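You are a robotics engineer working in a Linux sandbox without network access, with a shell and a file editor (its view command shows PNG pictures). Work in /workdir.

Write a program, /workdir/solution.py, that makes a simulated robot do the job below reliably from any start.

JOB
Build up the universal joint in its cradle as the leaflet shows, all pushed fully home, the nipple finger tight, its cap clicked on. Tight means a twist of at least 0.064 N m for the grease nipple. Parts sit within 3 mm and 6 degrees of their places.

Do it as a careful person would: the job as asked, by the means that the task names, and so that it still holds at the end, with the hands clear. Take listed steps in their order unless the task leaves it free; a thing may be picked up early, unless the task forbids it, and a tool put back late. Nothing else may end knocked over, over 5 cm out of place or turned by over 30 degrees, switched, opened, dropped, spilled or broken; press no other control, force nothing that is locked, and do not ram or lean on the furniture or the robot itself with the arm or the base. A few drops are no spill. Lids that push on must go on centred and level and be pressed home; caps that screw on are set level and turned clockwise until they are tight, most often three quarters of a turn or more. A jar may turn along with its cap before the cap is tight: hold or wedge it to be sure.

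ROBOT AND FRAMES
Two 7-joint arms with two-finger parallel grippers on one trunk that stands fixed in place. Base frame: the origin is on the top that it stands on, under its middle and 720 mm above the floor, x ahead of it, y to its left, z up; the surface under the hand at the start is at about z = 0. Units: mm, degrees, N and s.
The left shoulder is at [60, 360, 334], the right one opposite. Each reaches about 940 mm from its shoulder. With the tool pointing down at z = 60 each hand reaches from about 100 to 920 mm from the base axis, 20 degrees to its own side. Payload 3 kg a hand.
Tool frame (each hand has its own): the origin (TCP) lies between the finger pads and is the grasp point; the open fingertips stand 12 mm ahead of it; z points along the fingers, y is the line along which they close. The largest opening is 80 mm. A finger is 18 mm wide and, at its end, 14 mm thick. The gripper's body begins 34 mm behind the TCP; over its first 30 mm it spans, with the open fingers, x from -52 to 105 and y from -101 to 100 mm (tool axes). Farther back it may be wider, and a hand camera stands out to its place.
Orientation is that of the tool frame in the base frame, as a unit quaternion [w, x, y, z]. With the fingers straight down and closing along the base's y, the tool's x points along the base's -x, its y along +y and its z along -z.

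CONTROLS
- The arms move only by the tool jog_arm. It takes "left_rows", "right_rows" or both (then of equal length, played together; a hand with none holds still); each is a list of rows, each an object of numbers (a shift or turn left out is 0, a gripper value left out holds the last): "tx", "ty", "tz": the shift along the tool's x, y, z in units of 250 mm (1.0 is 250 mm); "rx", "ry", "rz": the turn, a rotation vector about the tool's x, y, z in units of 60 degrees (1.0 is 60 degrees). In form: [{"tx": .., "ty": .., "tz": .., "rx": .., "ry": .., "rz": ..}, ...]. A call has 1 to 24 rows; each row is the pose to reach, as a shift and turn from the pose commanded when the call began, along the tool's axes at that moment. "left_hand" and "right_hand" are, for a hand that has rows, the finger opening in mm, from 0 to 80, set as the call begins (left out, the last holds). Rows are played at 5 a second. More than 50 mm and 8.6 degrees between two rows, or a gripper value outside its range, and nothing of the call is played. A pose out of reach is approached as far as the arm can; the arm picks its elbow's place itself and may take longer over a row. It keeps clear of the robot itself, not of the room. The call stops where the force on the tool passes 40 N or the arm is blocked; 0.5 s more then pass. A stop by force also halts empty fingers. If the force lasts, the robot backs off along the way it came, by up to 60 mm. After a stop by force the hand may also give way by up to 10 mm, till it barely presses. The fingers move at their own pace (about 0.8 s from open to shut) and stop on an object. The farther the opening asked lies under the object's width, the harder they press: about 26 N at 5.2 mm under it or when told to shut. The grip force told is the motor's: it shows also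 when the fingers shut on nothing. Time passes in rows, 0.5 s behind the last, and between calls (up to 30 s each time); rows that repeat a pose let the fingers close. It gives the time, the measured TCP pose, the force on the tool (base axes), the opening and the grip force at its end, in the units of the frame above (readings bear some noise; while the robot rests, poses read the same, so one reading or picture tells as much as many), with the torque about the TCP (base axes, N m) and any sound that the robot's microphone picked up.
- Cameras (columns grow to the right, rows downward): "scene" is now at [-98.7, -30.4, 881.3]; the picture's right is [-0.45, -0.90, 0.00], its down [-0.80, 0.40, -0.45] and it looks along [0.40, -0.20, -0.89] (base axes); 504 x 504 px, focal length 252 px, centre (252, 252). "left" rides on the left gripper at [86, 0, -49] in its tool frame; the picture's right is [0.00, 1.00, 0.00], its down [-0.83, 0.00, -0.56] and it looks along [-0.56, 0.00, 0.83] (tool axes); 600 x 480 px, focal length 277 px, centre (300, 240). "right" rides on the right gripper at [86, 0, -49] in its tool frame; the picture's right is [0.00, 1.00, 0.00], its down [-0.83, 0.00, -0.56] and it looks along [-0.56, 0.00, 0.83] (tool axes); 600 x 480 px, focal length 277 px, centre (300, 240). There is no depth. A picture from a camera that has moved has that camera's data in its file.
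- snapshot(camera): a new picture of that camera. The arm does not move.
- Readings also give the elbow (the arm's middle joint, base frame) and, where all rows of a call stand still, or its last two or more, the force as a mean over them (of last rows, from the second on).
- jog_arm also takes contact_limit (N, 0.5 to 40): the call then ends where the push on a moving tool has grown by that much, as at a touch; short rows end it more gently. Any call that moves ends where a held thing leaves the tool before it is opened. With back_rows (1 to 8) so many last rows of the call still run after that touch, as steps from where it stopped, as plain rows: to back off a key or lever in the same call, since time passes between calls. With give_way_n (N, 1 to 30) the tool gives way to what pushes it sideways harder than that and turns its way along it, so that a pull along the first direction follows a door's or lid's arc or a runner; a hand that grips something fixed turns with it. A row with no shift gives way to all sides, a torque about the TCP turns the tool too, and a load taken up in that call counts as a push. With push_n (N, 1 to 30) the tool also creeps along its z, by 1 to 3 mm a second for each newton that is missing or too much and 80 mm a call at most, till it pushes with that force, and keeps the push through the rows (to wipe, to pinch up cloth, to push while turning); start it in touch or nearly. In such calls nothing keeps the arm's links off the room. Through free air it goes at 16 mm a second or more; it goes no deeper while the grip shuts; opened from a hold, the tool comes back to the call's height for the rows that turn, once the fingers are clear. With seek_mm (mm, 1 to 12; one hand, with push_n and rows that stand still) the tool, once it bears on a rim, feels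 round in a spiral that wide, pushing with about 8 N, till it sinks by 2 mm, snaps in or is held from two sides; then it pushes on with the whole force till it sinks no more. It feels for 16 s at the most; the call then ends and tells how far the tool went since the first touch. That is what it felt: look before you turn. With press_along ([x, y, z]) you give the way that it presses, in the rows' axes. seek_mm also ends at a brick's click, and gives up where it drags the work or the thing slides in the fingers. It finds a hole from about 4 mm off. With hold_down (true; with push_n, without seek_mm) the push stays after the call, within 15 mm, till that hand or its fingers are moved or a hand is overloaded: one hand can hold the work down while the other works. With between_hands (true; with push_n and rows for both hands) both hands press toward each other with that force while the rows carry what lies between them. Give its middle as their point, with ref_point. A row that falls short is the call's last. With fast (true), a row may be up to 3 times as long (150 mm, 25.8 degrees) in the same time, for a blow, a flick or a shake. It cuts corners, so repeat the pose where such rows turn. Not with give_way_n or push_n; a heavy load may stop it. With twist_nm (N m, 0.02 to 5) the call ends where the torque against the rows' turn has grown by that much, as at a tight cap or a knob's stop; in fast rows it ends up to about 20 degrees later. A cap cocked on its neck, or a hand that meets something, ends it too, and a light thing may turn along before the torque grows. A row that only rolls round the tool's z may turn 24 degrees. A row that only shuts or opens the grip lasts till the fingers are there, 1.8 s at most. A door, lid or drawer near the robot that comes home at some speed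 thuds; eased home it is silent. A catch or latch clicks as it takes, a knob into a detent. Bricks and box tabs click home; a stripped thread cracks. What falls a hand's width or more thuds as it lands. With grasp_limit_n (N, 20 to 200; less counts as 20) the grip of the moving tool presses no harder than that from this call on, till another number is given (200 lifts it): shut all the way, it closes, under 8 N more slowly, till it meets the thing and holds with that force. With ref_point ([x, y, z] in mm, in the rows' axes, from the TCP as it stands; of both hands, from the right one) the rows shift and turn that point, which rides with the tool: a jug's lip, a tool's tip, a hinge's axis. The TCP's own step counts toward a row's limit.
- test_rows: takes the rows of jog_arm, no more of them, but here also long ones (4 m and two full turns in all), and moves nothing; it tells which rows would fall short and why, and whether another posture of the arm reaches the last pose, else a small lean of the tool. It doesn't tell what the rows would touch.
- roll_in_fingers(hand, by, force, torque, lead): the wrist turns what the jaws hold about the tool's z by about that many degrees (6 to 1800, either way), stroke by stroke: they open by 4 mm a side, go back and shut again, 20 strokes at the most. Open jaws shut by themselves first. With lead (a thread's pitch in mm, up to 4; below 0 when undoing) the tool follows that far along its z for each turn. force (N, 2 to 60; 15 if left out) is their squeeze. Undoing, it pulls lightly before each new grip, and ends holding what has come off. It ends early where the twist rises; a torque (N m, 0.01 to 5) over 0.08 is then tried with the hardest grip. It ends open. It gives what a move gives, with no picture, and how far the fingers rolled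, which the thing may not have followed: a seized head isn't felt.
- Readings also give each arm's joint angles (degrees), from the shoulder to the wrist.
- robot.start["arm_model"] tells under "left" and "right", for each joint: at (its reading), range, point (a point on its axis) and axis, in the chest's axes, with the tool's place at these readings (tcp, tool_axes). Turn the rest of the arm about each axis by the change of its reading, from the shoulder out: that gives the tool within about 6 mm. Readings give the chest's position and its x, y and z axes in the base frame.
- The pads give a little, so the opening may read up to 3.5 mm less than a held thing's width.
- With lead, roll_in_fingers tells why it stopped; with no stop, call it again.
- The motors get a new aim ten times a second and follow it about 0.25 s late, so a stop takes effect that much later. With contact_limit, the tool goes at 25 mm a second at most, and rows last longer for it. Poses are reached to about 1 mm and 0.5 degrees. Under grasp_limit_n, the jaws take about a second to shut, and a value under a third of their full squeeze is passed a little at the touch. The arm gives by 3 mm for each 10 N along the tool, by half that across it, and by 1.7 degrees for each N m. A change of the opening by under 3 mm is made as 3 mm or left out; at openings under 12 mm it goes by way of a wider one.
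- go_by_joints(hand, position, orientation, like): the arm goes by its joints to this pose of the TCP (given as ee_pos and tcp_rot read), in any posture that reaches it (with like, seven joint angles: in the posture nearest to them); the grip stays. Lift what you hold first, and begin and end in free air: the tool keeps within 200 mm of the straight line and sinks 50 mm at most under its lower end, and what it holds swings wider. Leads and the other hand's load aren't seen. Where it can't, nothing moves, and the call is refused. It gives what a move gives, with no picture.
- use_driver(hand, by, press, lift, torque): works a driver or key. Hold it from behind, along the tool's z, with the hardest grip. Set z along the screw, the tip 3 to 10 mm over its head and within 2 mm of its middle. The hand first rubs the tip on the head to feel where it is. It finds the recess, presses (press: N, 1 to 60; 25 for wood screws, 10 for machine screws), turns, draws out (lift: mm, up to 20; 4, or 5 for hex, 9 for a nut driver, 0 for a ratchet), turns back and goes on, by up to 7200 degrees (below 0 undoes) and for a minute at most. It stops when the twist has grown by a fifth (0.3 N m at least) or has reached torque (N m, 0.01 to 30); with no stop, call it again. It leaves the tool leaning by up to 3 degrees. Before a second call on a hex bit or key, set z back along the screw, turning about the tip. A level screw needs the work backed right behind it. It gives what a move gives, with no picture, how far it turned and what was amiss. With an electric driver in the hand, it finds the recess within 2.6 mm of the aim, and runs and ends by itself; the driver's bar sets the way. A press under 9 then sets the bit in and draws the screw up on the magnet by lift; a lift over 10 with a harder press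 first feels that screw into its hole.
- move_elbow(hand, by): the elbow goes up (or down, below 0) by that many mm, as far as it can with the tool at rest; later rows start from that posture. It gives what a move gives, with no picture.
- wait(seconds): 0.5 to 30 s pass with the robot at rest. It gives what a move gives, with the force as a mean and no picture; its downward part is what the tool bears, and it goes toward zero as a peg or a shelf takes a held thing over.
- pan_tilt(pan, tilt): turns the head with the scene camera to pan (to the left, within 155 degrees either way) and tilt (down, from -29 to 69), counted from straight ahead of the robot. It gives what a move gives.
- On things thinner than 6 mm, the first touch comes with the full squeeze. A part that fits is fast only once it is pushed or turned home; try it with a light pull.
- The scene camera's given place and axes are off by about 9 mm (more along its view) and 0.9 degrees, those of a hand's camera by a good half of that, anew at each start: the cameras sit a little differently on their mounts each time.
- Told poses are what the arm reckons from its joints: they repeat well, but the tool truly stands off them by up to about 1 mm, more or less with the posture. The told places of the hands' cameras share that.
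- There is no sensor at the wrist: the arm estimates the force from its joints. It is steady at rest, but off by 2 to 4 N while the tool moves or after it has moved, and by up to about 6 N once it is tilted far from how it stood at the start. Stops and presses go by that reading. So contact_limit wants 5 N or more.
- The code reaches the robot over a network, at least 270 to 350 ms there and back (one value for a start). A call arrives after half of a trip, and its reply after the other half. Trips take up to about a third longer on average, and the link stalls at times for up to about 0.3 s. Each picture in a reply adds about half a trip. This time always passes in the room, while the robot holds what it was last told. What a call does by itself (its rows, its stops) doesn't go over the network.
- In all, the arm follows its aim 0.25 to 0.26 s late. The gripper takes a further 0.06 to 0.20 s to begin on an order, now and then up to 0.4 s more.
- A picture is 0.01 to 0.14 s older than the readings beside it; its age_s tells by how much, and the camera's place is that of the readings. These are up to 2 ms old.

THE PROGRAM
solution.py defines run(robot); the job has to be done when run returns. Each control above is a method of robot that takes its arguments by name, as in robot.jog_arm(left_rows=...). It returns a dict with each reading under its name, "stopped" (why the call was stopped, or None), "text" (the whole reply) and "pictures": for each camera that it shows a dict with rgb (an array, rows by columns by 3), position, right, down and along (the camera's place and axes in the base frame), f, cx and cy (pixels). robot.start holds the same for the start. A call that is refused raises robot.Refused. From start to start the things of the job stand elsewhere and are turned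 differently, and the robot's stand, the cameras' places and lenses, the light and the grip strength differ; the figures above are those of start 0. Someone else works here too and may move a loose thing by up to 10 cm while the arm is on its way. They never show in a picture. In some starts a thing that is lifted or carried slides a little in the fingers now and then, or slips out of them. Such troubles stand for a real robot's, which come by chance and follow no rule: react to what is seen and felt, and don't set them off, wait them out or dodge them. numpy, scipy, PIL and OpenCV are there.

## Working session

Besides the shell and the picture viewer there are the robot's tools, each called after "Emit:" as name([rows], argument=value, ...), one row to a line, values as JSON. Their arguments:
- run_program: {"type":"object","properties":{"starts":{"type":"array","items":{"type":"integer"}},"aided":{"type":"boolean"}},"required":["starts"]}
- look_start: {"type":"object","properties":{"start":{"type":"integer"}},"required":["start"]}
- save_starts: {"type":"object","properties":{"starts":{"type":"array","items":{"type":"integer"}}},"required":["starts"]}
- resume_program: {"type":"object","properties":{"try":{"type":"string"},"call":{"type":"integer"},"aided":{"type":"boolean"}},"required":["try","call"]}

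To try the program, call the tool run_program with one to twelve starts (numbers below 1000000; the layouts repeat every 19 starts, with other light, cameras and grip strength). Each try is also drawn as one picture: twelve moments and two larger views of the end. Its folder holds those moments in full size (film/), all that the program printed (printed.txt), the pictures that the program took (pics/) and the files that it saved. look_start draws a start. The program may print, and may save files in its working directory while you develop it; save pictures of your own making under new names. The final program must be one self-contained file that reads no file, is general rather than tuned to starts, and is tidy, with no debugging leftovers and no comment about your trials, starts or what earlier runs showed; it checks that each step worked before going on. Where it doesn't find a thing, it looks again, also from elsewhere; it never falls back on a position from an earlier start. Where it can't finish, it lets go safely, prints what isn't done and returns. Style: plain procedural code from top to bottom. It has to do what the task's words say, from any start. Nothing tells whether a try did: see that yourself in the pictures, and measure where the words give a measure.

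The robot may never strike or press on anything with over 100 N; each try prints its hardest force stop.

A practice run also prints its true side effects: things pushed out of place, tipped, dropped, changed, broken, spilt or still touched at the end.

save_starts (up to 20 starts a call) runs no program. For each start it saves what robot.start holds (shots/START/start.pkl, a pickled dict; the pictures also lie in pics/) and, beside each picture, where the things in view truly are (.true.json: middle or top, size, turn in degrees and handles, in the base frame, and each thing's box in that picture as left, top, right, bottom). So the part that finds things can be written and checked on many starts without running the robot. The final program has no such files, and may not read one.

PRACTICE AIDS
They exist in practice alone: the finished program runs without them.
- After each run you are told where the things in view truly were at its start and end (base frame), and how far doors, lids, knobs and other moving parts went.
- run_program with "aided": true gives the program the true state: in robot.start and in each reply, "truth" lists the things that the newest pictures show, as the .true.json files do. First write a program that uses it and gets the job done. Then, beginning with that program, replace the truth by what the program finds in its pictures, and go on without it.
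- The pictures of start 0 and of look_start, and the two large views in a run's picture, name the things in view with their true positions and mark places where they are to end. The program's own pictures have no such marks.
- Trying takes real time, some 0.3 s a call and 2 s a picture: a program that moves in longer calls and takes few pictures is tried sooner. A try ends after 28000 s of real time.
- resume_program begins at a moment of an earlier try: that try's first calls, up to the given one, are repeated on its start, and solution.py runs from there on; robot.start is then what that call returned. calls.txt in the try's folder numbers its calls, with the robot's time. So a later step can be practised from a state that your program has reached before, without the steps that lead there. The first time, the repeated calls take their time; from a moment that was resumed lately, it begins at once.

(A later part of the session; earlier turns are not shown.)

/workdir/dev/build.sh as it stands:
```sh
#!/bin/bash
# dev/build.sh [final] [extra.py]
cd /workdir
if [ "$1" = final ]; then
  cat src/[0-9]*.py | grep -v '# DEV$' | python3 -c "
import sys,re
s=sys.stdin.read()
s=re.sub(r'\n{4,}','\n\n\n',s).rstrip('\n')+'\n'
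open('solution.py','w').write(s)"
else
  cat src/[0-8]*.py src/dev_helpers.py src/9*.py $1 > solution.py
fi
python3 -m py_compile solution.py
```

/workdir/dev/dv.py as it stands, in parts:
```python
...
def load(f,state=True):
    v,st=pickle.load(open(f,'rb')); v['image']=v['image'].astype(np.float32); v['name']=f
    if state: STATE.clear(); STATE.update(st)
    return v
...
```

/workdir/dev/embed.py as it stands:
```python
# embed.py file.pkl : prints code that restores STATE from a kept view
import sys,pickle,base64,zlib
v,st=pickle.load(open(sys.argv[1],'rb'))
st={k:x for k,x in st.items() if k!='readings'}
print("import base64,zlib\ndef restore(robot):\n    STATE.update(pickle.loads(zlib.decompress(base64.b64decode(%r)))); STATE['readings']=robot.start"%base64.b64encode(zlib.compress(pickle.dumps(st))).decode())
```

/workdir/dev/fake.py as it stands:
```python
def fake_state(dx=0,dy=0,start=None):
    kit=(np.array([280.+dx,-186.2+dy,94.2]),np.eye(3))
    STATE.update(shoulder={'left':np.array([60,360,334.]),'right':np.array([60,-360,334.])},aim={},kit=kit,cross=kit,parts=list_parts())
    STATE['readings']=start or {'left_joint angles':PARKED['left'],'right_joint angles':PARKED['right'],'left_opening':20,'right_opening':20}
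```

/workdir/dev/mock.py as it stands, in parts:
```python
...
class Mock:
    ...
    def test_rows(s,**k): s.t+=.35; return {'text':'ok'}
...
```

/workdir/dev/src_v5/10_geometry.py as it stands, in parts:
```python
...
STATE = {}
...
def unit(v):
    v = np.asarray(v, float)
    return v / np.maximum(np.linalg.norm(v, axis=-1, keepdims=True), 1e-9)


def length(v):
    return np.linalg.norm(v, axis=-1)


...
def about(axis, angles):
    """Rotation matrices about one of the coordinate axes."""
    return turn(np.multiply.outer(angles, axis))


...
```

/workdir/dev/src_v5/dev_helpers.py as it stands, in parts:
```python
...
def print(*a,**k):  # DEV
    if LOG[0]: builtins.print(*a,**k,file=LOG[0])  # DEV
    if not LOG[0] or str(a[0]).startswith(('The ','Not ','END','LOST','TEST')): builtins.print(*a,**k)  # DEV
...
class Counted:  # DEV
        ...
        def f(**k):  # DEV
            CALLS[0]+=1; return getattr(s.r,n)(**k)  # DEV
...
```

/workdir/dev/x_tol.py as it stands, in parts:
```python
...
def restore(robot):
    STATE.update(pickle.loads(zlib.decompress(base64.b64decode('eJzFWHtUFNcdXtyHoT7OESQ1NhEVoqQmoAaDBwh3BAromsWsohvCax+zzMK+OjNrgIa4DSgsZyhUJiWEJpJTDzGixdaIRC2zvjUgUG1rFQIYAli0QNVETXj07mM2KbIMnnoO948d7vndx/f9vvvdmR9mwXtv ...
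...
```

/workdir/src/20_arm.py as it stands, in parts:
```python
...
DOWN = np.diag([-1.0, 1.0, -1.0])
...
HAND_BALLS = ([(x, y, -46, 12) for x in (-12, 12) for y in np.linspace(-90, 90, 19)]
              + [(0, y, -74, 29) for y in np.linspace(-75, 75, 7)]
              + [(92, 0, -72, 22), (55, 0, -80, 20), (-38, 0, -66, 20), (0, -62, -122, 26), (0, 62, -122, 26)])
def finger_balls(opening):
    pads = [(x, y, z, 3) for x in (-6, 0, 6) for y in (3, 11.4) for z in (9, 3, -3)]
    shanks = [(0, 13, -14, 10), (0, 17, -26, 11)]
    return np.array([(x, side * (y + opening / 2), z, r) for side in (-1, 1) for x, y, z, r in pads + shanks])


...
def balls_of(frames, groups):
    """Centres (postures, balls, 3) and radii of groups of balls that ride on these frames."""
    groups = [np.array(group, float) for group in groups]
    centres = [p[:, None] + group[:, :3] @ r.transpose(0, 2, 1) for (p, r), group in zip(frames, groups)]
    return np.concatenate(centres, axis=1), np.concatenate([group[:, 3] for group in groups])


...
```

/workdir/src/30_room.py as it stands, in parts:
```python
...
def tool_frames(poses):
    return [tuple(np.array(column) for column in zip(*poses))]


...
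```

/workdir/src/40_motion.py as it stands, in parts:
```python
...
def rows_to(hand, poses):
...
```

```bash
cd /workdir; python3 dev/embed.py runs/038_start1048/v121.pkl > dev/x.py; cat >> dev/x.py <<'EOF'
import re
def run(robot):
    restore(robot); STATE["aim"] = {}
    out = []
    way = unit(np.array([60 - 181., -360 + 317., 0]))
    for z, yaw, tilt in itertools.product((17, 40, 90), (-60, -30, 0, 20, 45, 75), (0, 25, 45)):
        R = about(Z, 180 + yaw) @ DOWN @ about(Y, -tilt)
        p = np.array([181., -317, z]); poses = [(p - way * 100 + Z * 60, R), (p - way * 100, R), (p + way * 40, R)]
        text = robot.test_rows(left_rows=rows_to("left", poses))["text"]
        m = re.search(r"row (\d): ([^;]*); short by ([\d.]+) mm", text)
        out.append((z, yaw, tilt, R, m and m.groups()))
        print(z, yaw, tilt, R[:, 2].round(2), m.groups() if m else text[:60])
    pickle.dump(out, open("probe.pkl", "wb"))
EOF
dev/build.sh dev/x.py && echo ok; sed -n 514,519p runs/038_start1048/calls.txt
```

```text
ok
514 1210.7 s go_by_joints
515 1212.4 s go_by_joints
516 1214.0 s go_by_joints
517 1215.7 s go_by_joints
518 1215.9 s test_rows
519 1218.0 s go_by_joints
```

Emit:
resume_program(try="038_start1048", call=517, aided=true)

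```text
start 1048: the program ran to its end; ended at 1232 s after 54 calls; force stops 0; side effects: none; picture: runs/039_start1048/film.png
truly, at the start (base frame, mm): 
truly, at the end (base frame, mm): 
'92.0')
40 -30 25 [-0.37  0.21 -0.91] ('3', "the arm would meet the robot's body", '63.0')
40 -30 45 [-0.61  0.35 -0.71] ('1', 'the arm is stretched', '3.0')
40 0 0 [ 0.  0. -1.] ('3', 'the arm would meet the other arm', '70.0')
40 0 25 [-0.42  0.   -0.91] ('3', "the arm would meet the robot's body", '48.0')
40 0 45 [-0.71  0.   -0.71] ('3', "the arm would meet the robot's body", '36.0')
40 20 0 [ 0.  0. -1.] ('3', 'the arm would meet the other arm', '69.0')
40 20 25 [-0.4  -0.14 -0.91] ('3', "the arm would meet the robot's body", '44.0')
40 20 45 [-0.66 -0.24 -0.71] ('3', "the arm would meet the robot's body", '31.0')
40 45 0 [ 0.  0. -1.] ('3', 'the arm would meet the other arm', '80.0')
40 45 25 [-0.3  -0.3  -0.91] ('3', "the arm would meet the robot's body", '48.0')
40 45 45 [-0.5  -0.5  -0.71] ('3', "the arm would meet the robot's body", '41.0')
40 75 0 [ 0.  0. -1.] ('3', "the arm would meet the robot's body", '99.0')
40 75 25 [-0.11 -0.41 -0.91] ('3', "the arm would meet the robot's body", '77.0')
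40 75 45 [-0.18 -0.68 -0.71] ('3', "the arm would meet the robot's body", '63.0')
90 -60 0 [ 0.  0. -1.] ('3', "the arm would meet the robot's body", '117.0')
90 -60 25 [-0.21  0.37 -0.91] ('3', "the arm would meet the robot's body", '109.0')
90 -60 45 [-0.35  0.61 -0.71] ('1', 'the arm is stretched', '37.0')
90 -30 0 [ 0.  0. -1.] ('3', 'the arm would meet the other arm', '90.0')
90 -30 25 [-0.37  0.21 -0.91] ('3', "the arm would meet the robot's body", '61.0')
90 -30 45 [-0.61  0.35 -0.71] ('2', 'the arm is stretched', '39.0')
90 0 0 [ 0.  0. -1.] ('3', "the arm would meet the robot's body", '70.0')
90 0 25 [-0.42  0.   -0.91] ('3', "the arm would meet the robot's body", '45.0')
90 0 45 [-0.71  0.   -0.71] ('3', "the arm would meet the robot's body", '36.0')
90 20 0 [ 0.  0. -1.] ('3', "the arm would meet the robot's body", '69.0')
90 20 25 [-0.4  -0.14 -0.91] ('3', "the arm would meet the robot's body", '41.0')
90 20 45 [-0.66 -0.24 -0.71] ('3', "the arm would meet the robot's body", '31.0')
90 45 0 [ 0.  0. -1.] ('3', "the arm would meet the robot's body", '70.0')
90 45 25 [-0.3  -0.3  -0.91] ('3', 'the arm would meet the other arm', '47.0')
90 45 45 [-0.5  -0.5  -0.71] ('3', "the arm would meet the robot's body", '41.0')
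90 75 0 [ 0.  0. -1.] ('3', 'the arm would meet the other arm', '109.0')
90 75 25 [-0.11 -0.41 -0.91] ('3', 'the arm would meet the other arm', '77.0')
90 75 45 [-0.18 -0.68 -0.71] ('3', "the arm would meet the robot's body", '63.0')
```

```bash
cd /workdir; cat > dev/t.py <<'EOF'
exec(open('/workdir/dev/dv.py').read())
load('/workdir/runs/038_start1048/v121.pkl')
way = unit(np.array([60 - 181., -360 + 317., 0]))
for z,yaw,tilt,R,m in pickle.load(open('/workdir/runs/039_start1048/probe.pkl','rb')):
    if not m or m[0]!='3' or 'stretched' in m[1]: continue
    p=np.array([181.,-317,z])+way*(40-float(m[2])); b=balls_of(tool_frames([(p,R)]),[HAND_BALLS]); f=balls_of(tool_frames([(p,R)]),[finger_balls(80)])
    d=length(b[0][0,:,:2]-[60,-360])-b[1]; k=d.argmin()
    builtins.print(z,yaw,tilt,m[1][-9:],'tcp r',round(length(p[:2]-[60,-360])),'hand r',round(d[k]),'at z',round(b[0][0,k,2]),np.array(HAND_BALLS)[k].round(),'finger r',round((length(f[0][0,:,:2]-[60,-360])-f[1]).min()))
EOF
python3 dev/t.py; grep -c . runs/038_start1048/log.txt; sed -n '/^STEP cap/,$p' runs/038_start1048/log.txt | grep -a "plan\|begin left merit -\|begin right merit -\|refused" | cut -c1-200 | head -30
```

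```text
17 -60 0 ot's body tcp r 206 hand r 104 at z 63 [-12.  90. -46.  12.] finger r 140
17 -60 25 ot's body tcp r 197 hand r 101 at z 64 [-12.  90. -46.  12.] finger r 134
17 -30 0 ot's body tcp r 181 hand r 104 at z 63 [-12.  90. -46.  12.] finger r 132
17 -30 25 ot's body tcp r 151 hand r 98 at z 64 [-12.  90. -46.  12.] finger r 107
17 0 0 ot's body tcp r 159 hand r 104 at z 83 [-38.   0. -66.  20.] finger r 139
17 0 25 ot's body tcp r 136 hand r 110 at z 93 [-38.   0. -66.  20.] finger r 116
17 0 45 ot's body tcp r 113 hand r 112 at z 91 [-38.   0. -66.  20.] finger r 93
17 20 0 ot's body tcp r 157 hand r 99 at z 83 [-38.   0. -66.  20.] finger r 154
17 20 25 ot's body tcp r 133 hand r 107 at z 93 [-38.   0. -66.  20.] finger r 128
17 20 45 ot's body tcp r 110 hand r 110 at z 91 [-38.   0. -66.  20.] finger r 105
17 45 0 other arm tcp r 158 hand r 105 at z 83 [-38.   0. -66.  20.] finger r 132
17 45 25 ot's body tcp r 136 hand r 111 at z 93 [-38.   0. -66.  20.] finger r 111
17 45 45 ot's body tcp r 116 hand r 115 at z 91 [-38.   0. -66.  20.] finger r 92
17 75 0 ot's body tcp r 187 hand r 102 at z 63 [-12. -90. -46.  12.] finger r 133
17 75 25 ot's body tcp r 165 hand r 100 at z 64 [-12. -90. -46.  12.] finger r 117
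17 75 45 ot's body tcp r 151 hand r 103 at z 58 [-12. -90. -46.  12.] finger r 102
40 -60 0 ot's body tcp r 205 hand r 103 at z 86 [-12.  90. -46.  12.] finger r 139
40 -60 25 ot's body tcp r 197 hand r 101 at z 87 [-12.  90. -46.  12.] finger r 134
40 -30 0 ot's body tcp r 180 hand r 103 at z 86 [-12.  90. -46.  12.] finger r 131
40 -30 25 ot's body tcp r 151 hand r 98 at z 87 [-12.  90. -46.  12.] finger r 107
40 0 0 other arm tcp r 158 hand r 103 at z 106 [-38.   0. -66.  20.] finger r 138
40 0 25 ot's body tcp r 136 hand r 110 at z 116 [-38.   0. -66.  20.] finger r 116
40 0 45 ot's body tcp r 124 hand r 123 at z 114 [-38.   0. -66.  20.] finger r 104
40 20 0 other arm tcp r 157 hand r 99 at z 106 [-38.   0. -66.  20.] finger r 154
40 20 25 ot's body tcp r 132 hand r 106 at z 116 [-38.   0. -66.  20.] finger r 127
40 20 45 ot's body tcp r 119 hand r 119 at z 114 [-38.   0. -66.  20.] finger r 114
40 45 0 other arm tcp r 168 hand r 115 at z 106 [-38.   0. -66.  20.] finger r 142
40 45 25 ot's body tcp r 136 hand r 111 at z 116 [-38.   0. -66.  20.] finger r 111
40 45 45 ot's body tcp r 129 hand r 128 at z 114 [-38.   0. -66.  20.] finger r 103
40 75 0 ot's body tcp r 187 hand r 102 at z 86 [-12. -90. -46.  12.] finger r 133
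40 75 25 ot's body tcp r 165 hand r 100 at z 87 [-12. -90. -46.  12.] finger r 117
40 75 45 ot's body tcp r 151 hand r 103 at z 81 [-12. -90. -46.  12.] finger r 102
90 -60 0 ot's body tcp r 205 hand r 103 at z 136 [-12.  90. -46.  12.] finger r 139
90 -60 25 ot's body tcp r 197 hand r 101 at z 137 [-12.  90. -46.  12.] finger r 134
90 -30 0 other arm tcp r 178 hand r 101 at z 136 [-12.  90. -46.  12.] finger r 129
90 -30 25 ot's body tcp r 149 hand r 96 at z 137 [-12.  90. -46.  12.] finger r 105
90 0 0 ot's body tcp r 158 hand r 103 at z 156 [-38.   0. -66.  20.] finger r 138
90 0 25 ot's body tcp r 133 hand r 107 at z 166 [-38.   0. -66.  20.] finger r 113
90 0 45 ot's body tcp r 124 hand r 123 at z 164 [-38.   0. -66.  20.] finger r 104
90 20 0 ot's body tcp r 157 hand r 99 at z 156 [-38.   0. -66.  20.] finger r 154
90 20 25 ot's body tcp r 129 hand r 103 at z 166 [-38.   0. -66.  20.] finger r 124
90 20 45 ot's body tcp r 119 hand r 119 at z 164 [-38.   0. -66.  20.] finger r 114
90 45 0 ot's body tcp r 158 hand r 105 at z 156 [-38.   0. -66.  20.] finger r 132
90 45 25 other arm tcp r 135 hand r 110 at z 166 [-38.   0. -66.  20.] finger r 110
90 45 45 ot's body tcp r 129 hand r 128 at z 164 [-38.   0. -66.  20.] finger r 103
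90 75 0 other arm tcp r 197 hand r 112 at z 136 [-12. -90. -46.  12.] finger r 143
90 75 25 other arm tcp r 165 hand r 100 at z 137 [-12. -90. -46.  12.] finger r 117
90 75 45 ot's body tcp r 151 hand r 103 at z 131 [-12. -90. -46.  12.] finger r 102
1466
   plan [0. 0. 1.] 6 -0.16 -0.16
   begin left merit -0.16 at [ 186.5 -316.4   17.3] z [-0.42  0.   -0.91] x [ 0.91  0.   -0.42]
   stroke refused [  67.   50.    7.   83.   22.   58. -122.] left hand would fall short: row 3 (row 3: the arm would meet the robot's body; short by 17.0 mm and 0.0 degrees; another posture of the ar
   begin left merit -0.23 at [ 186.5 -316.4   17.3] z [-0.42  0.   -0.91] x [ 0.91  0.   -0.42]
   stroke refused [  40.   60.   43.   83.  -16.   57. -102.] left hand would fall short: row 2, 3 (row 2: the arm would meet the robot's body; short by 4.0 mm and 0.0 degrees; another posture of the 
   begin left merit -0.49 at [ 186.5 -316.4   17.3] z [-0.42  0.   -0.91] x [ 0.91  0.   -0.42]
   stroke refused [-132.  -55. -149.   84.   -2.   55. -109.] left hand would fall short: row 3 (row 3: the arm would meet the robot's body; short by 7.0 mm and 0.0 degrees; another posture of the arm
   begin right merit -0.04 at [ 208.2 -312.8  103.3] z [-0.68  0.39 -0.62] x [-0.53  0.31  0.79]
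   plan [0. 0. 1.] 3 -1.24 -1.24
   begin left merit -1.24 at [ 186.5 -316.4   17.3] z [-0.42  0.   -0.91] x [ 0.91  0.   -0.42]
   stroke refused [  67.   50.    7.   83.   22.   58. -122.] left hand would fall short: row 3 (row 3: the arm would meet the robot's body; short by 16.0 mm and 0.0 degrees; another posture of the ar
   begin left merit -1.31 at [ 186.5 -316.4   17.3] z [-0.42  0.   -0.91] x [ 0.91  0.   -0.42]
   stroke refused [  40.   60.   43.   83.  -16.   57. -102.] left hand would fall short: row 2, 3 (row 2: the arm would meet the robot's body; short by 4.0 mm and 0.0 degrees; another posture of the 
   begin left merit -1.57 at [ 186.5 -316.4   17.3] z [-0.42  0.   -0.91] x [ 0.91  0.   -0.42]
   stroke refused [-132.  -55. -149.   84.   -2.   55. -109.] left hand would fall short: row 2, 3 (row 2: the arm would meet the robot's body; short by 4.0 mm and 0.0 degrees; another posture of the 
   plan None 108 -1.74 -0.24
   begin left merit -0.24 at [ 179.7 -317.    17.7] z [-0.18 -0.18 -0.97] x [ 0.68  0.68 -0.26]
   refused [ 64.  41.  15. 103.   7.  30. -66.] it found no way there; nothing moved
   refused [ 64.  41.  15. 103.   7.  30. -66.] it found no way there; nothing moved
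   refused [ 64.  41.  15. 103.   7.  30. -66.] it found no way there; nothing moved
   begin left merit -0.30 at [ 179.7 -317.    17.7] z [-0.18 -0.18 -0.97] x [ 0.68  0.68 -0.26]
   refused [ 38.  52.  42. 101. -33.  34. -42.] it found no way there; nothing moved
   refused [ 38.  52.  42. 101. -33.  34. -42.] it found no way there; nothing moved
   refused [ 38.  52.  42. 101. -33.  34. -42.] it found no way there; nothing moved
   begin left merit -0.38 at [ 179.7 -317.    17.7] z [-0.18 -0.18 -0.97] x [ 0.68  0.68 -0.26]
   refused [-127.  -44. -154.  103.   -9.   30.  -56.] it found no way there; nothing moved
   refused [-127.  -44. -154.  103.   -9.   30.  -56.] it found no way there; nothing moved
   refused [-127.  -44. -154.  103.   -9.   30.  -56.] it found no way there; nothing moved
   begin right merit -0.39 at [ 179.7 -317.    17.7] z [-0.18 -0.18 -0.97] x [ 0.68  0.68 -0.26]
   refused [-18. -95.  16. 152.  14.  37.  -3.] it found no way there; nothing moved
```

```bash
cd /workdir; wc -l src/*; cat dev/build.sh; cat src/20_arm*
```

```text
    75 src/10_geometry.py
   127 src/20_arm.py
   188 src/30_room.py
   258 src/40_motion.py
   228 src/50_vision.py
   108 src/55_models.py
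   115 src/60_finding.py
   119 src/65_measuring.py
   133 src/67_searching.py
   296 src/70_grips.py
   339 src/80_steps.py
    48 src/90_run.py
    45 src/dev_helpers.py
  2079 total
#!/bin/bash
# dev/build.sh [final] [extra.py]
cd /workdir
if [ "$1" = final ]; then
  cat src/[0-9]*.py | grep -v '# DEV$' | python3 -c "
import sys,re
s=sys.stdin.read()
s=re.sub(r'\n{4,}','\n\n\n',s).rstrip('\n')+'\n'
open('solution.py','w').write(s)"
else
  cat src/[0-8]*.py src/dev_helpers.py src/9*.py $1 > solution.py
fi
python3 -m py_compile solution.py

# ---------------------------------------------------------------- the arms

# The left arm is reckoned as the mirror image of the right one.
MIRROR = {"left": np.diag([1.0, -1.0, 1.0]), "right": np.eye(3)}
DOWN = np.diag([-1.0, 1.0, -1.0])
UPPER_ARM = np.array([82.5, 0.0, 316.0])
FOREARM = np.array([-82.5, 0.0, 384.0])
WRIST_TO_TCP = np.array([88.0, 0.0, -207.0])
LIMITS = np.array([[-164, 164], [-99, 99], [-164, 164], [6, 174], [-164, 164], [-33, 179], [-209, 119]], float)
PARKED = {"left": np.array([-10, -20, 0, 125, 0, 75, -10.0]), "right": np.array([15, -45, 0, 110, 0, 115, 0.0])}
FINGERTIP = 12.0
PAD_HALF_WIDTH = 8.6

# Balls (x, y, z, radius) that fill the links, each in its own frame.
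SHOULDER_BALLS = [(0, -65, 0, 60), (0, 0, 0, 60), (0, 65, 0, 60)]
UPPER_BALLS = [(0, 0, 70, 58), (0, 0, 140, 58), (0, 0, 210, 58), (82, -55, 316, 58), (82, 55, 316, 58)]
FOREARM_BALLS = [(-82, 0, 100, 58), (-82, 0, 170, 56), (-82, 0, 240, 50)]
WRIST_BALLS = [(0, y, z, 48) for y in (-60, 60) for z in (-80, 0)]
FLANGE_BALLS = [(88, 0, z, 45) for z in (40, 0, -40, -80)]
HAND_BALLS = ([(x, y, -46, 12) for x in (-12, 12) for y in np.linspace(-90, 90, 19)]
              + [(0, y, -74, 29) for y in np.linspace(-75, 75, 7)]
              + [(92, 0, -72, 22), (55, 0, -80, 20), (-38, 0, -66, 20), (0, -62, -122, 26), (0, 62, -122, 26)])


def finger_balls(opening):
    pads = [(x, y, z, 3) for x in (-6, 0, 6) for y in (3, 11.4) for z in (9, 3, -3)]
    shanks = [(0, 13, -14, 10), (0, 17, -26, 11)]
    return np.array([(x, side * (y + opening / 2), z, r) for side in (-1, 1) for x, y, z, r in pads + shanks])


def link_frames(hand, joints):
    """Origins and axes of shoulder, upper arm, forearm, wrist, flange and tool for many postures."""
    q = np.atleast_2d(joints)
    shoulder = np.tile(STATE["shoulder"][hand] @ MIRROR[hand], (len(q), 1))
    r1 = about(Z, q[:, 0])
    r3 = r1 @ about(Y, q[:, 1]) @ about(Z, q[:, 2])
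    r4 = r3 @ about(Y, q[:, 3])
    r5 = r4 @ about(Z, q[:, 4])
    r6 = r5 @ about(Y, q[:, 5] - 180)
    elbow = shoulder + r3 @ UPPER_ARM
    wrist = elbow + r4 @ FOREARM
    frames = [(shoulder, r1), (shoulder, r3), (elbow, r4), (wrist, r5), (wrist, r6),
              (wrist + r6 @ WRIST_TO_TCP, r6 @ about(Z, -q[:, 6]) @ DOWN)]
    return [(p @ MIRROR[hand], MIRROR[hand] @ r @ MIRROR[hand]) for p, r in frames]


def tool_at(hand, joints):
    position, axes = link_frames(hand, joints)[-1]
    return position[0], axes[0]


def postures(hand, pose):
    """The joint angles that reach a tool pose, sampled along the last joint."""
    mirror = MIRROR[hand]
    q7 = np.arange(LIMITS[6, 0], LIMITS[6, 1], 2.5)
    r6 = mirror @ pose[1] @ mirror @ DOWN @ about(Z, q7)
    wrist = mirror @ (pose[0] - STATE["shoulder"][hand]) - r6 @ WRIST_TO_TCP
    upper, fore = length(UPPER_ARM), length(FOREARM)
    cosine = (upper ** 2 + fore ** 2 - length(wrist) ** 2) / (2 * upper * fore)
    q4 = 180 - np.degrees(np.arccos(np.clip(cosine, -1, 1))) + angle_between(UPPER_ARM, FOREARM)
    from_forearm = about(Y, -q4) @ UPPER_ARM + FOREARM
    from_flange = np.einsum("nji,nj->ni", r6, wrist)
    sine = from_flange[:, 1] / from_forearm[:, 0]
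    possible = (abs(cosine) < 1) & (abs(sine) < 1)
    roll = np.degrees(np.arcsin(np.clip(sine, -1, 1)))
    found = []
    for q5 in (-roll, roll % 360 - 180):
        from_wrist = np.einsum("nji,nj->ni", about(Z, q5), from_forearm)
        bend = np.degrees(np.arctan2(from_wrist[:, 0], from_wrist[:, 2])
                          - np.arctan2(from_flange[:, 0], from_flange[:, 2]))
        r3 = r6 @ about(Y, -bend) @ about(Z, -q5) @ about(Y, -q4)
        for sign in (1, -1):
            shoulder = np.degrees([np.arctan2(sign * r3[:, 1, 2], sign * r3[:, 0, 2]),
                                   sign * np.arccos(np.clip(r3[:, 2, 2], -1, 1)),
                                   np.arctan2(sign * r3[:, 2, 1], -sign * r3[:, 2, 0])])
            found.append(np.c_[shoulder.T, q4, q5, bend % 360 - 180, q7][possible])
    found = np.vstack(found)
    return found[joint_room(found) > 2]


def joint_room(joints):
    """Degrees left to the nearest joint limit or to the stretched elbow."""
    room = np.minimum(joints - LIMITS[:, 0], LIMITS[:, 1] - joints).min(axis=-1)
    return np.minimum(room, joints[..., 3] - 38)


def balls_of(frames, groups):
    """Centres (postures, balls, 3) and radii of groups of balls that ride on these frames."""
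    groups = [np.array(group, float) for group in groups]
    centres = [p[:, None] + group[:, :3] @ r.transpose(0, 2, 1) for (p, r), group in zip(frames, groups)]
    return np.concatenate(centres, axis=1), np.concatenate([group[:, 3] for group in groups])


def ball_gap(a, b):
    """The smallest gap between two sets of balls, for each posture."""
    p, q = a[0].astype(np.float32), b[0].astype(np.float32)
    square = (p * p).sum(-1)[:, :, None] + (q * q).sum(-1)[:, None] - 2 * p @ q.transpose(0, 2, 1)
    return (np.sqrt(abs(square)) - np.add.outer(a[1], b[1], dtype=np.float32)).min(axis=(1, 2))


def cylinder_gap(balls, cylinders):
    """The smallest gap between balls and cylinders (centre, axis, half length, radius), for each posture."""
    centre, axis, half, radius = (np.array(column, float) for column in zip(*cylinders))
    along = balls[0] @ axis.T - (centre * axis).sum(1)
    square = (balls[0] ** 2).sum(-1)[..., None] - 2 * balls[0] @ centre.T + (centre ** 2).sum(1)
    axial, radial = abs(along) - half, np.sqrt(np.maximum(square - along ** 2, 0)) - radius
    gap = np.hypot(np.maximum(axial, 0), np.maximum(radial, 0)) + np.minimum(np.maximum(axial, radial), 0)
    return (gap - balls[1][:, None]).min(axis=(1, 2))


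def robot_gap(hand, frames, other_joints):
    """How clear an arm is of itself, the bases, the mast and the other arm."""
    links = [SHOULDER_BALLS, UPPER_BALLS, FOREARM_BALLS, WRIST_BALLS, FLANGE_BALLS, HAND_BALLS[::3] + HAND_BALLS[-5:]]
    fixed = [((-60, 0, 450), Z, 450, 60)]
    for x, y, z in STATE["shoulder"].values():
        fixed += [((x, y, z - 100), Z, 100, 55), ((x, y, z - 260), Z, 74, 78)]
    outer = balls_of(frames[2:], links[2:])
    other = balls_of(link_frames(other_hand(hand), other_joints), links)
    return np.min([cylinder_gap(outer, fixed),
                   ball_gap(balls_of(frames[3:], links[3:]), balls_of(frames[:2], links[:2])),
                   ball_gap(balls_of(frames[1:], links[1:]), other)], axis=0)


def other_hand(hand):
    return HANDS[hand == "left"]
```

```bash
cd /workdir; cat src/70_grips*
```

```text
# ---------------------------------------------------------------- ways to hold and to push a part
# A grip is a tool pose in the frame of the part.

SIDE_ON = np.column_stack([Z, Y, -X])
PUSH_OPENING = {"dust ring": 26.0, "seal": 26.0, "cup": 20.0, "cap": 0.0}

# How far from the middle of the cross a part is still clear of its seat, from where on it stays when let go,
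# and how far in the hand takes it.
CLEAR = {"dust ring": 71.0, "seal": 71.0, "cup": 82.0, "nipple": 35.0, "cap": 47.0}
ENGAGED = {"dust ring": 58.7, "seal": 58.7, "cup": 66.0, "nipple": 29.0, "cap": 37.0}
TAKEN_TO = {"dust ring": 54.0, "seal": 57.3, "cup": 53.0, "nipple": 25.5, "cap": 28.0}

# The angles from the upright at which a part may be set down outside a holder, the better first.
REST_PITCHES = {"dust ring": [(0, 180)], "seal": [(0, 180)], "cup": [(0,), (90,), (180,)],
                "nipple": [(0,), (90,)], "cap": [(0,), (90,), (180,)]}

FAIR_MERIT = 0.2
POOR_MERIT = -0.6


def squashes(kind, grip):
    """A seal that is held across goes oval, so it can be carried that way but not fitted."""
    return kind == "seal" and not is_pinch(grip)


def openings(kind, grip):
    """How far the fingers are opened to take a part, to let it go, and while they hold it."""
    width = width_in(kind, grip)
    return width + 12.5, width + (6.5 if is_pinch(grip) else 9.5), width - 11 * squashes(kind, grip)


def both_ways(grips):
    return [spun(grip, angle) for grip in grips for angle in (0, 180)]


def tip_depth(tilt):
    """How far the lowest corner of the fingertips lies under the TCP when the tool leans."""
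    return FINGERTIP * np.cos(np.radians(tilt)) + PAD_HALF_WIDTH * abs(np.sin(np.radians(tilt)))


def from_the_end(tip_height, tilts):
    """Grips from the outer end of a part, with the lowest corner of the fingertips at a height along it."""
    return both_ways((Z * (tip_height + tip_depth(tilt)), about(Y, tilt - 90) @ SIDE_ON) for tilt in tilts)


def grips_for(kind):
    """Rings are pinched by their wall, at one side; cups are held across, nipple and cap from above."""
    if kind in RINGS:
        return [compose(grip, (-X * 21.6, np.eye(3))) for grip in both_ways([spun((X * 7, SIDE_ON), 90)])]
    if kind == "cup":
        return both_ways((X * (tip_depth(tilt) - 9), about(Y, tilt) @ SIDE_ON) for tilt in range(-40, 1, 10))
    if kind == "nipple":
        return from_the_end(-3.5, [0, 15, 30, 45])
    return from_the_end(-5, [0, 15]) + [shifted(grip, X * 6) for grip in from_the_end(-5, [25, 40, 52])]


def stray_grips(part):
    """Grips across a part that lies anyhow, as low as the ground allows, with the tool upright or leaning."""
    centre, axes = pose_of(part)
    raised = over_cross(centre)
    low = centre - Z * min(7, centre[2] - on_ground(centre)[2] - (1.5 if raised else 0.8))
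    leans = (0, 25, 35, 43, 50) + (65, 75) * bool(raised)
    grasps = []
    for side, lean in itertools.product((-axes[:, 1], axes[:, 1])[:1 if abs(axes[2, 2]) > 0.98 else 2], leans):
        ahead = unit(np.cross(side, Z))
        tool = np.column_stack([-ahead, np.cross(Z, ahead), -Z]) @ about(Y, -lean)
        # The lower corner of the fingertips comes under the middle of a ring, and short of it on thicker parts.
        short = 2 * PAD_HALF_WIDTH * np.cos(np.radians(lean)) - 8
        if part["kind"] in RINGS and lean:
            short = min(short, 0)
        grasps.append((low - ahead * short - tool @ (PAD_HALF_WIDTH, 0, FINGERTIP), tool))
    camera_up = [grasp for grasp in both_ways(grasps) if grasp[1][2, 0] > -0.6]
    return [compose(inverse((centre, axes)), grasp) for grasp in camera_up]


def rescue_grips(kind, cover):
    """Grips of all sorts, across a part and along it, that hold a point of it this far inside the edge of the pads."""
    span, wall = min(HALF[kind] - 0.5, WIDTH[kind] / 4), RADIUS[kind] - 3.5 if RADIUS[kind] > 10 else 0
    across = [(axes, np.outer([-span, span], Z)) for axes in about(Y, np.arange(0, 360, 15)) @ SIDE_ON]
    along = [(SIDE_ON @ about(Z, angle), circle(wall, 24)) for angle in (-90, 90)]
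    return [[(min(points, key=lambda point: point @ axes @ (side, 0, 1))
              - axes @ (side * (PAD_HALF_WIDTH - cover), 0, FINGERTIP - cover), axes)
             for axes, points in sort for side in (-1, 0, 1)] for sort in (across, along)]


def pushes_for(kind):
    """Tool poses that touch a part's outer face: astride the journal, or with the fingertips on the cap."""
    if kind == "cap":
        return from_the_end(HALF[kind], [0, 15, 30])
    return both_ways([(X * 3.5 + Z * (HALF[kind] + PAD_HALF_WIDTH), SIDE_ON)])


def from_above(pose, grip, step, lean=56.6):
    """The angles by which a grip may be turned round a part so that the hand leans no more than this."""
    return [angle for angle in np.arange(0, 360, step)
            if angle_between(compose(spun(pose, angle), grip)[1][:, 2], -Z) < lean]


def lifting(grasp, lift):
    """The stroke that comes down to a grasp, lifts what it holds and backs away."""
    free = shifted(grasp, Z * lift)
    return [backed(grasp, 60), grasp, free, backed(free, 55)]


def spins_round(kind, pose, grip):
    """The angles from which a grip can come down on a resting part."""
    step = 60 if kind == "nipple" else 7.5 if kind == "cup" else 15
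    return from_above(pose, grip, step, 80 if over_cross(pose[0]) else 56.6)


def pick_strokes(kind, pose, grip):
    """Strokes that come down on a resting part and take it up."""
    strokes = []
    for angle in spins_round(kind, pose, grip):
        # A hand that leans sideways takes a cup higher up, to keep its lower finger off the frame.
        rise = min(13.5 * abs(np.sin(np.radians(angle))), 3.5) if kind == "cup" and abs(pose[1][2, 2]) < 0.5 else 0
        strokes.append(lifting(compose(spun(pose, angle), shifted(grip, X * rise)), 20))
    return strokes


def seat_strokes(axis, grip, outer, inner):
    """Strokes that come down beside a seat and then go in along it. The hand does not lean in over the cross."""
    strokes = []
    for angle in from_above(seat(axis, 0), grip, 30 if axis[2] else 15) if grip[1][2, 2] < 0.12 else []:
        start, end = (compose(spun(seat(axis, distance), angle), grip) for distance in (outer, inner))
        strokes.append([backed(start, 40), start, end, backed(end, 60)])
    return strokes


def free_rests(part):
    """Groups of poses in which a part may be set down to be gripped anew, the better first.

    A ring that lies on top of the cross leaves room for the steep grip that it takes to stand it in a holder.
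    The last groups lie a little over the ground, for grips in which the fingertips stand out beyond the part.
    """
    kind = part["kind"]
    holders = [compose(STATE["kit"], (centre, axes @ about(X, flip)))
               for centre, axes in holder_poses(kind) for flip in (0, 180)[:1 + (kind != "nipple")]]
    spots = on_ground(place(STATE["kit"], [(0, 0, 0)] if kind in RINGS else FREE_SPOTS))
    groups = [[rest for spot in spots for rest in resting_poses(kind, spot + Z * height, pitches, 90)]
              for height in (0, 7) for pitches in REST_PITCHES[kind]]
    taken = [pose_of(other)[0] for other in others(parts_on("kit"), [part])]
    return [[rest for rest in rests if all(length(rest[0] - centre) > 30 for centre in taken)]
            for rests in [holders] + groups]


def place_options(hand, part, axis, grip):
    """The options to put a part on a seat or, without an axis, to set it down."""
    kind, fingers = part["kind"], openings(part["kind"], grip)[1:]
    if axis is not None:
        return ranked(hand, seat_strokes(axis, grip, CLEAR[kind], max(TAKEN_TO[kind], HOME[kind])), fingers, [part])
    for rank, rests in enumerate(free_rests(part)):
        ends = [shifted(compose(spun(rest, angle), grip), Z * 3) for rest in rests for angle in spins_round(kind, rest, grip)]
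        options = ranked(hand, [[backed(end, 60), end] for end in ends], fingers, [part])
        if options:
            return [(merit - 0.7 * rank, *rest) for merit, *rest in options]
    return []


def ways_to_pick(part, grips, without=()):
    """For each hand and grip that can take a part from where it rests or hangs, the options to do so."""
    kind, pose, ways = part["kind"], pose_of(part), {}
    for hand, (number, grip) in itertools.product(HANDS, enumerate(grips)):
        if part["on"] == "cross":
            distance = distance_out(pose, part["seat"])
            strokes = [stroke[::-1] for stroke in seat_strokes(part["seat"], grip, CLEAR[kind], distance)]
        else:
            strokes = pick_strokes(kind, pose, grip)
        options = ranked(hand, strokes, openings(kind, grip)[::2], [part, *without])
        if options:
            ways[hand, number] = options[:10]
    return ways


def ways_to_place(part, axis, grips, holds):
    """For each of these hands and grips, the options to put a part down."""
    return {(hand, number): place_options(hand, part, axis, grips[number])[:10] for hand, number in holds}


def carries(picking, placing):
    """The options to pick a part up, each rated together with the best way to put it down afterwards."""
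    return [(max(min(merit, put[0]) + (merit + put[0]) / 5 - effort(posture, put[3]) for put in placing[hold]),
             hand, stroke, posture)
            for hold in picking if placing[hold] for merit, hand, stroke, posture in picking[hold]]


def best_merit(options):
    return max([option[0] for option in options], default=-2)


def seats_for(part):
    """The goal of a part, then the free journals on which it could change hands or grips, then None for the board."""
    taken = [fitted["seat"] for fitted in parts_on("cross") if fitted["kind"] == part["kind"]]
    free = [axis for axis in JOURNALS if all(axis @ other < 1 for other in taken + [part["goal"]])]
    return [part["goal"]] + ([] if part["goal"][2] else free) + [None]


def onward_merit(part, axis):
    """How well a part that hung on this journal could be taken on to its goal."""
    hung = {**part, "on": "cross", "seat": axis, "pose": (axis * TAKEN_TO[part["kind"]], upright(axis))}
    grips = grips_for(part["kind"])
    picking = ways_to_pick(hung, grips)
    return best_merit(carries(picking, ways_to_place(hung, part["goal"], grips, picking)))


def things_round(part):
    centre = pose_of(part)[0]
    return sorted(obstacles([part]), key=lambda thing: length(thing[0] - centre))[:40]


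def open_ways(part):
    """Shifts along the board that nothing bars, each with the merit of picking the part up there, the best first."""
    centre, ways = pose_of(part)[0], []
    for way in circle(45, 12):
        end = resting_poses(part["kind"], on_ground(centre + way), [0], 360)[0]
        path = np.linspace(on_ground(centre + way * 0.4), on_ground(end[0]), 4)[None] + Z * 8
        if (off_board(np.vstack([centre, end[0] + circle(15, 4)])).max() == 0
                and cylinder_gap((path, np.full(4, RADIUS[part["kind"]] - 3)), things_round(part)) > 0):
            there = {**part, "pose": compose(inverse(STATE["kit"]), end)}
            picking = ways_to_pick(there, stray_grips(there)[::2], [part])
            ways.append((best_merit(sum(picking.values(), [])), way))
    return sorted(ways, key=lambda way: -way[0])


def drag_options(part):
    """The options to set one fingertip on a part, or in the hole of a ring, and draw it out of a tight spot."""
    kind, (centre, axes), options = part["kind"], pose_of(part), []
    top, play = 2 * centre - on_ground(centre), 0
    if kind in RINGS and abs(axes[2, 2]) > 0.7:
        top, play = centre + Z * HALF[kind], 7
    presses = []
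    for yaw, pitch, roll in itertools.product(range(0, 360, 15), range(-65, 66, 10), (-30, -15, -3, 3, 15, 30)):
        tool = about(Z, yaw) @ DOWN @ about(Y, pitch) @ about(X, roll)
        edge = tool @ (np.sign(-tool[2]) * (PAD_HALF_WIDTH, 46, FINGERTIP))
        presses.append((top - tool[:, 2] * [play, play, 0] - edge, tool))
    presses = [press for press, gap in zip(presses, grasp_gaps(presses, [80], things_round(part))[0]) if gap > 0]
    for worth, way in open_ways(part):
        strokes = [[backed(shifted(press, Z * 5), 50), press, shifted(press, way), backed(shifted(press, way + Z * 8), 50)]
                   for press in presses[::len(presses) // 80 + 1]]
        options += [(min(merit, worth), *rest) for hand in HANDS for merit, *rest in ranked(hand, strokes, [80], [part], 8)]
        if best_merit(options) > 0:
            break
    return options


def rescue_options(part):
    """The options to get a part out of a tight spot in any grip that will hold it, the firmer the better."""
    kind, pose, things, options = part["kind"], pose_of(part), things_round(part), []
    for cover in (6, 3.5, 2.5):
        for grips in rescue_grips(kind, cover):
            grasps = [compose(spun(pose, angle), grip) for grip in grips for angle in from_above(pose, grip, 15, 76)]
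            fingers = np.add(width_in(kind, grips[0]), (0, 6))
            gaps = grasp_gaps(grasps + [shifted(grasp, Z * 12) for grasp in grasps], fingers, things) if grasps else [[]]
            strokes = [lifting(grasp, 12 if lifted > 0 else 4)
                       for grasp, gap, lifted in zip(grasps, gaps[0], gaps[0][len(grasps):]) if gap > 0]
            options += [(merit - (6 - cover) / 8, *rest) for hand in HANDS
                        for merit, *rest in ranked(hand, strokes[::len(strokes) // 100 + 1], fingers, [part], 8)]
        if best_merit(options) > FAIR_MERIT:
            break
    return options


def plan_carry(part):
    """The best plan for a part: its merit, the seat to take it to, and the options to pick it up for that."""
    hanging, plans = part["on"] == "cross", []
    for grips, drawback in [(grips_for(part["kind"]), 0), (stray_grips(part), 0.2)][:2 - hanging]:
        picking = ways_to_pick(part, grips)
        seats = seats_for(part)[:None if drawback or hanging else -1]
        for axis in [None] if squashes(part["kind"], grips[0]) else seats:
            options = carries(picking, ways_to_place(part, axis, grips, picking))
            merit, detour = best_merit(options), 0 if axis is part["goal"] else 0.5 if axis is None else 0.15
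            if options and detour and axis is not None:
                merit = min(merit, onward_merit(part, axis))
            if merit > FAIR_MERIT - 0.4 * (hanging and not detour):
                return merit, axis, options
            plans.append((merit - drawback - detour if merit > -2 else -9, axis, options))
        if max(plan[0] for plan in plans) > -0.2:
            break
    if not hanging and max(plan[0] for plan in plans) < POOR_MERIT:
        options = rescue_options(part)
        plans.append((best_merit(options) - 1.5 if options else -9, None, options))
    return max(plans, key=lambda plan: plan[0])


def share_out(parts):
    """These parts in the order of the journals that get them, so that the hardest carry is the easiest."""
    grips = grips_for(parts[0]["kind"])
    picking = [ways_to_pick(part, grips) for part in parts]
    placing = [ways_to_place(parts[0], axis, grips, set().union(*picking)) for axis in JOURNALS]
    table = np.array([[best_merit(carries(picks, puts)) for puts in placing] for picks in picking])
    print('   share', parts[0]["kind"], '\n', table.round(2))  # DEV
    table[:, 0] = np.maximum(table[:, 0], np.minimum(table[:, 1:].max(axis=1), FAIR_MERIT))
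    orders = itertools.permutations(range(len(parts)))
    return [parts[k] for k in max(orders, key=lambda order: sorted(table[order, range(len(parts))].round(2)))]
```

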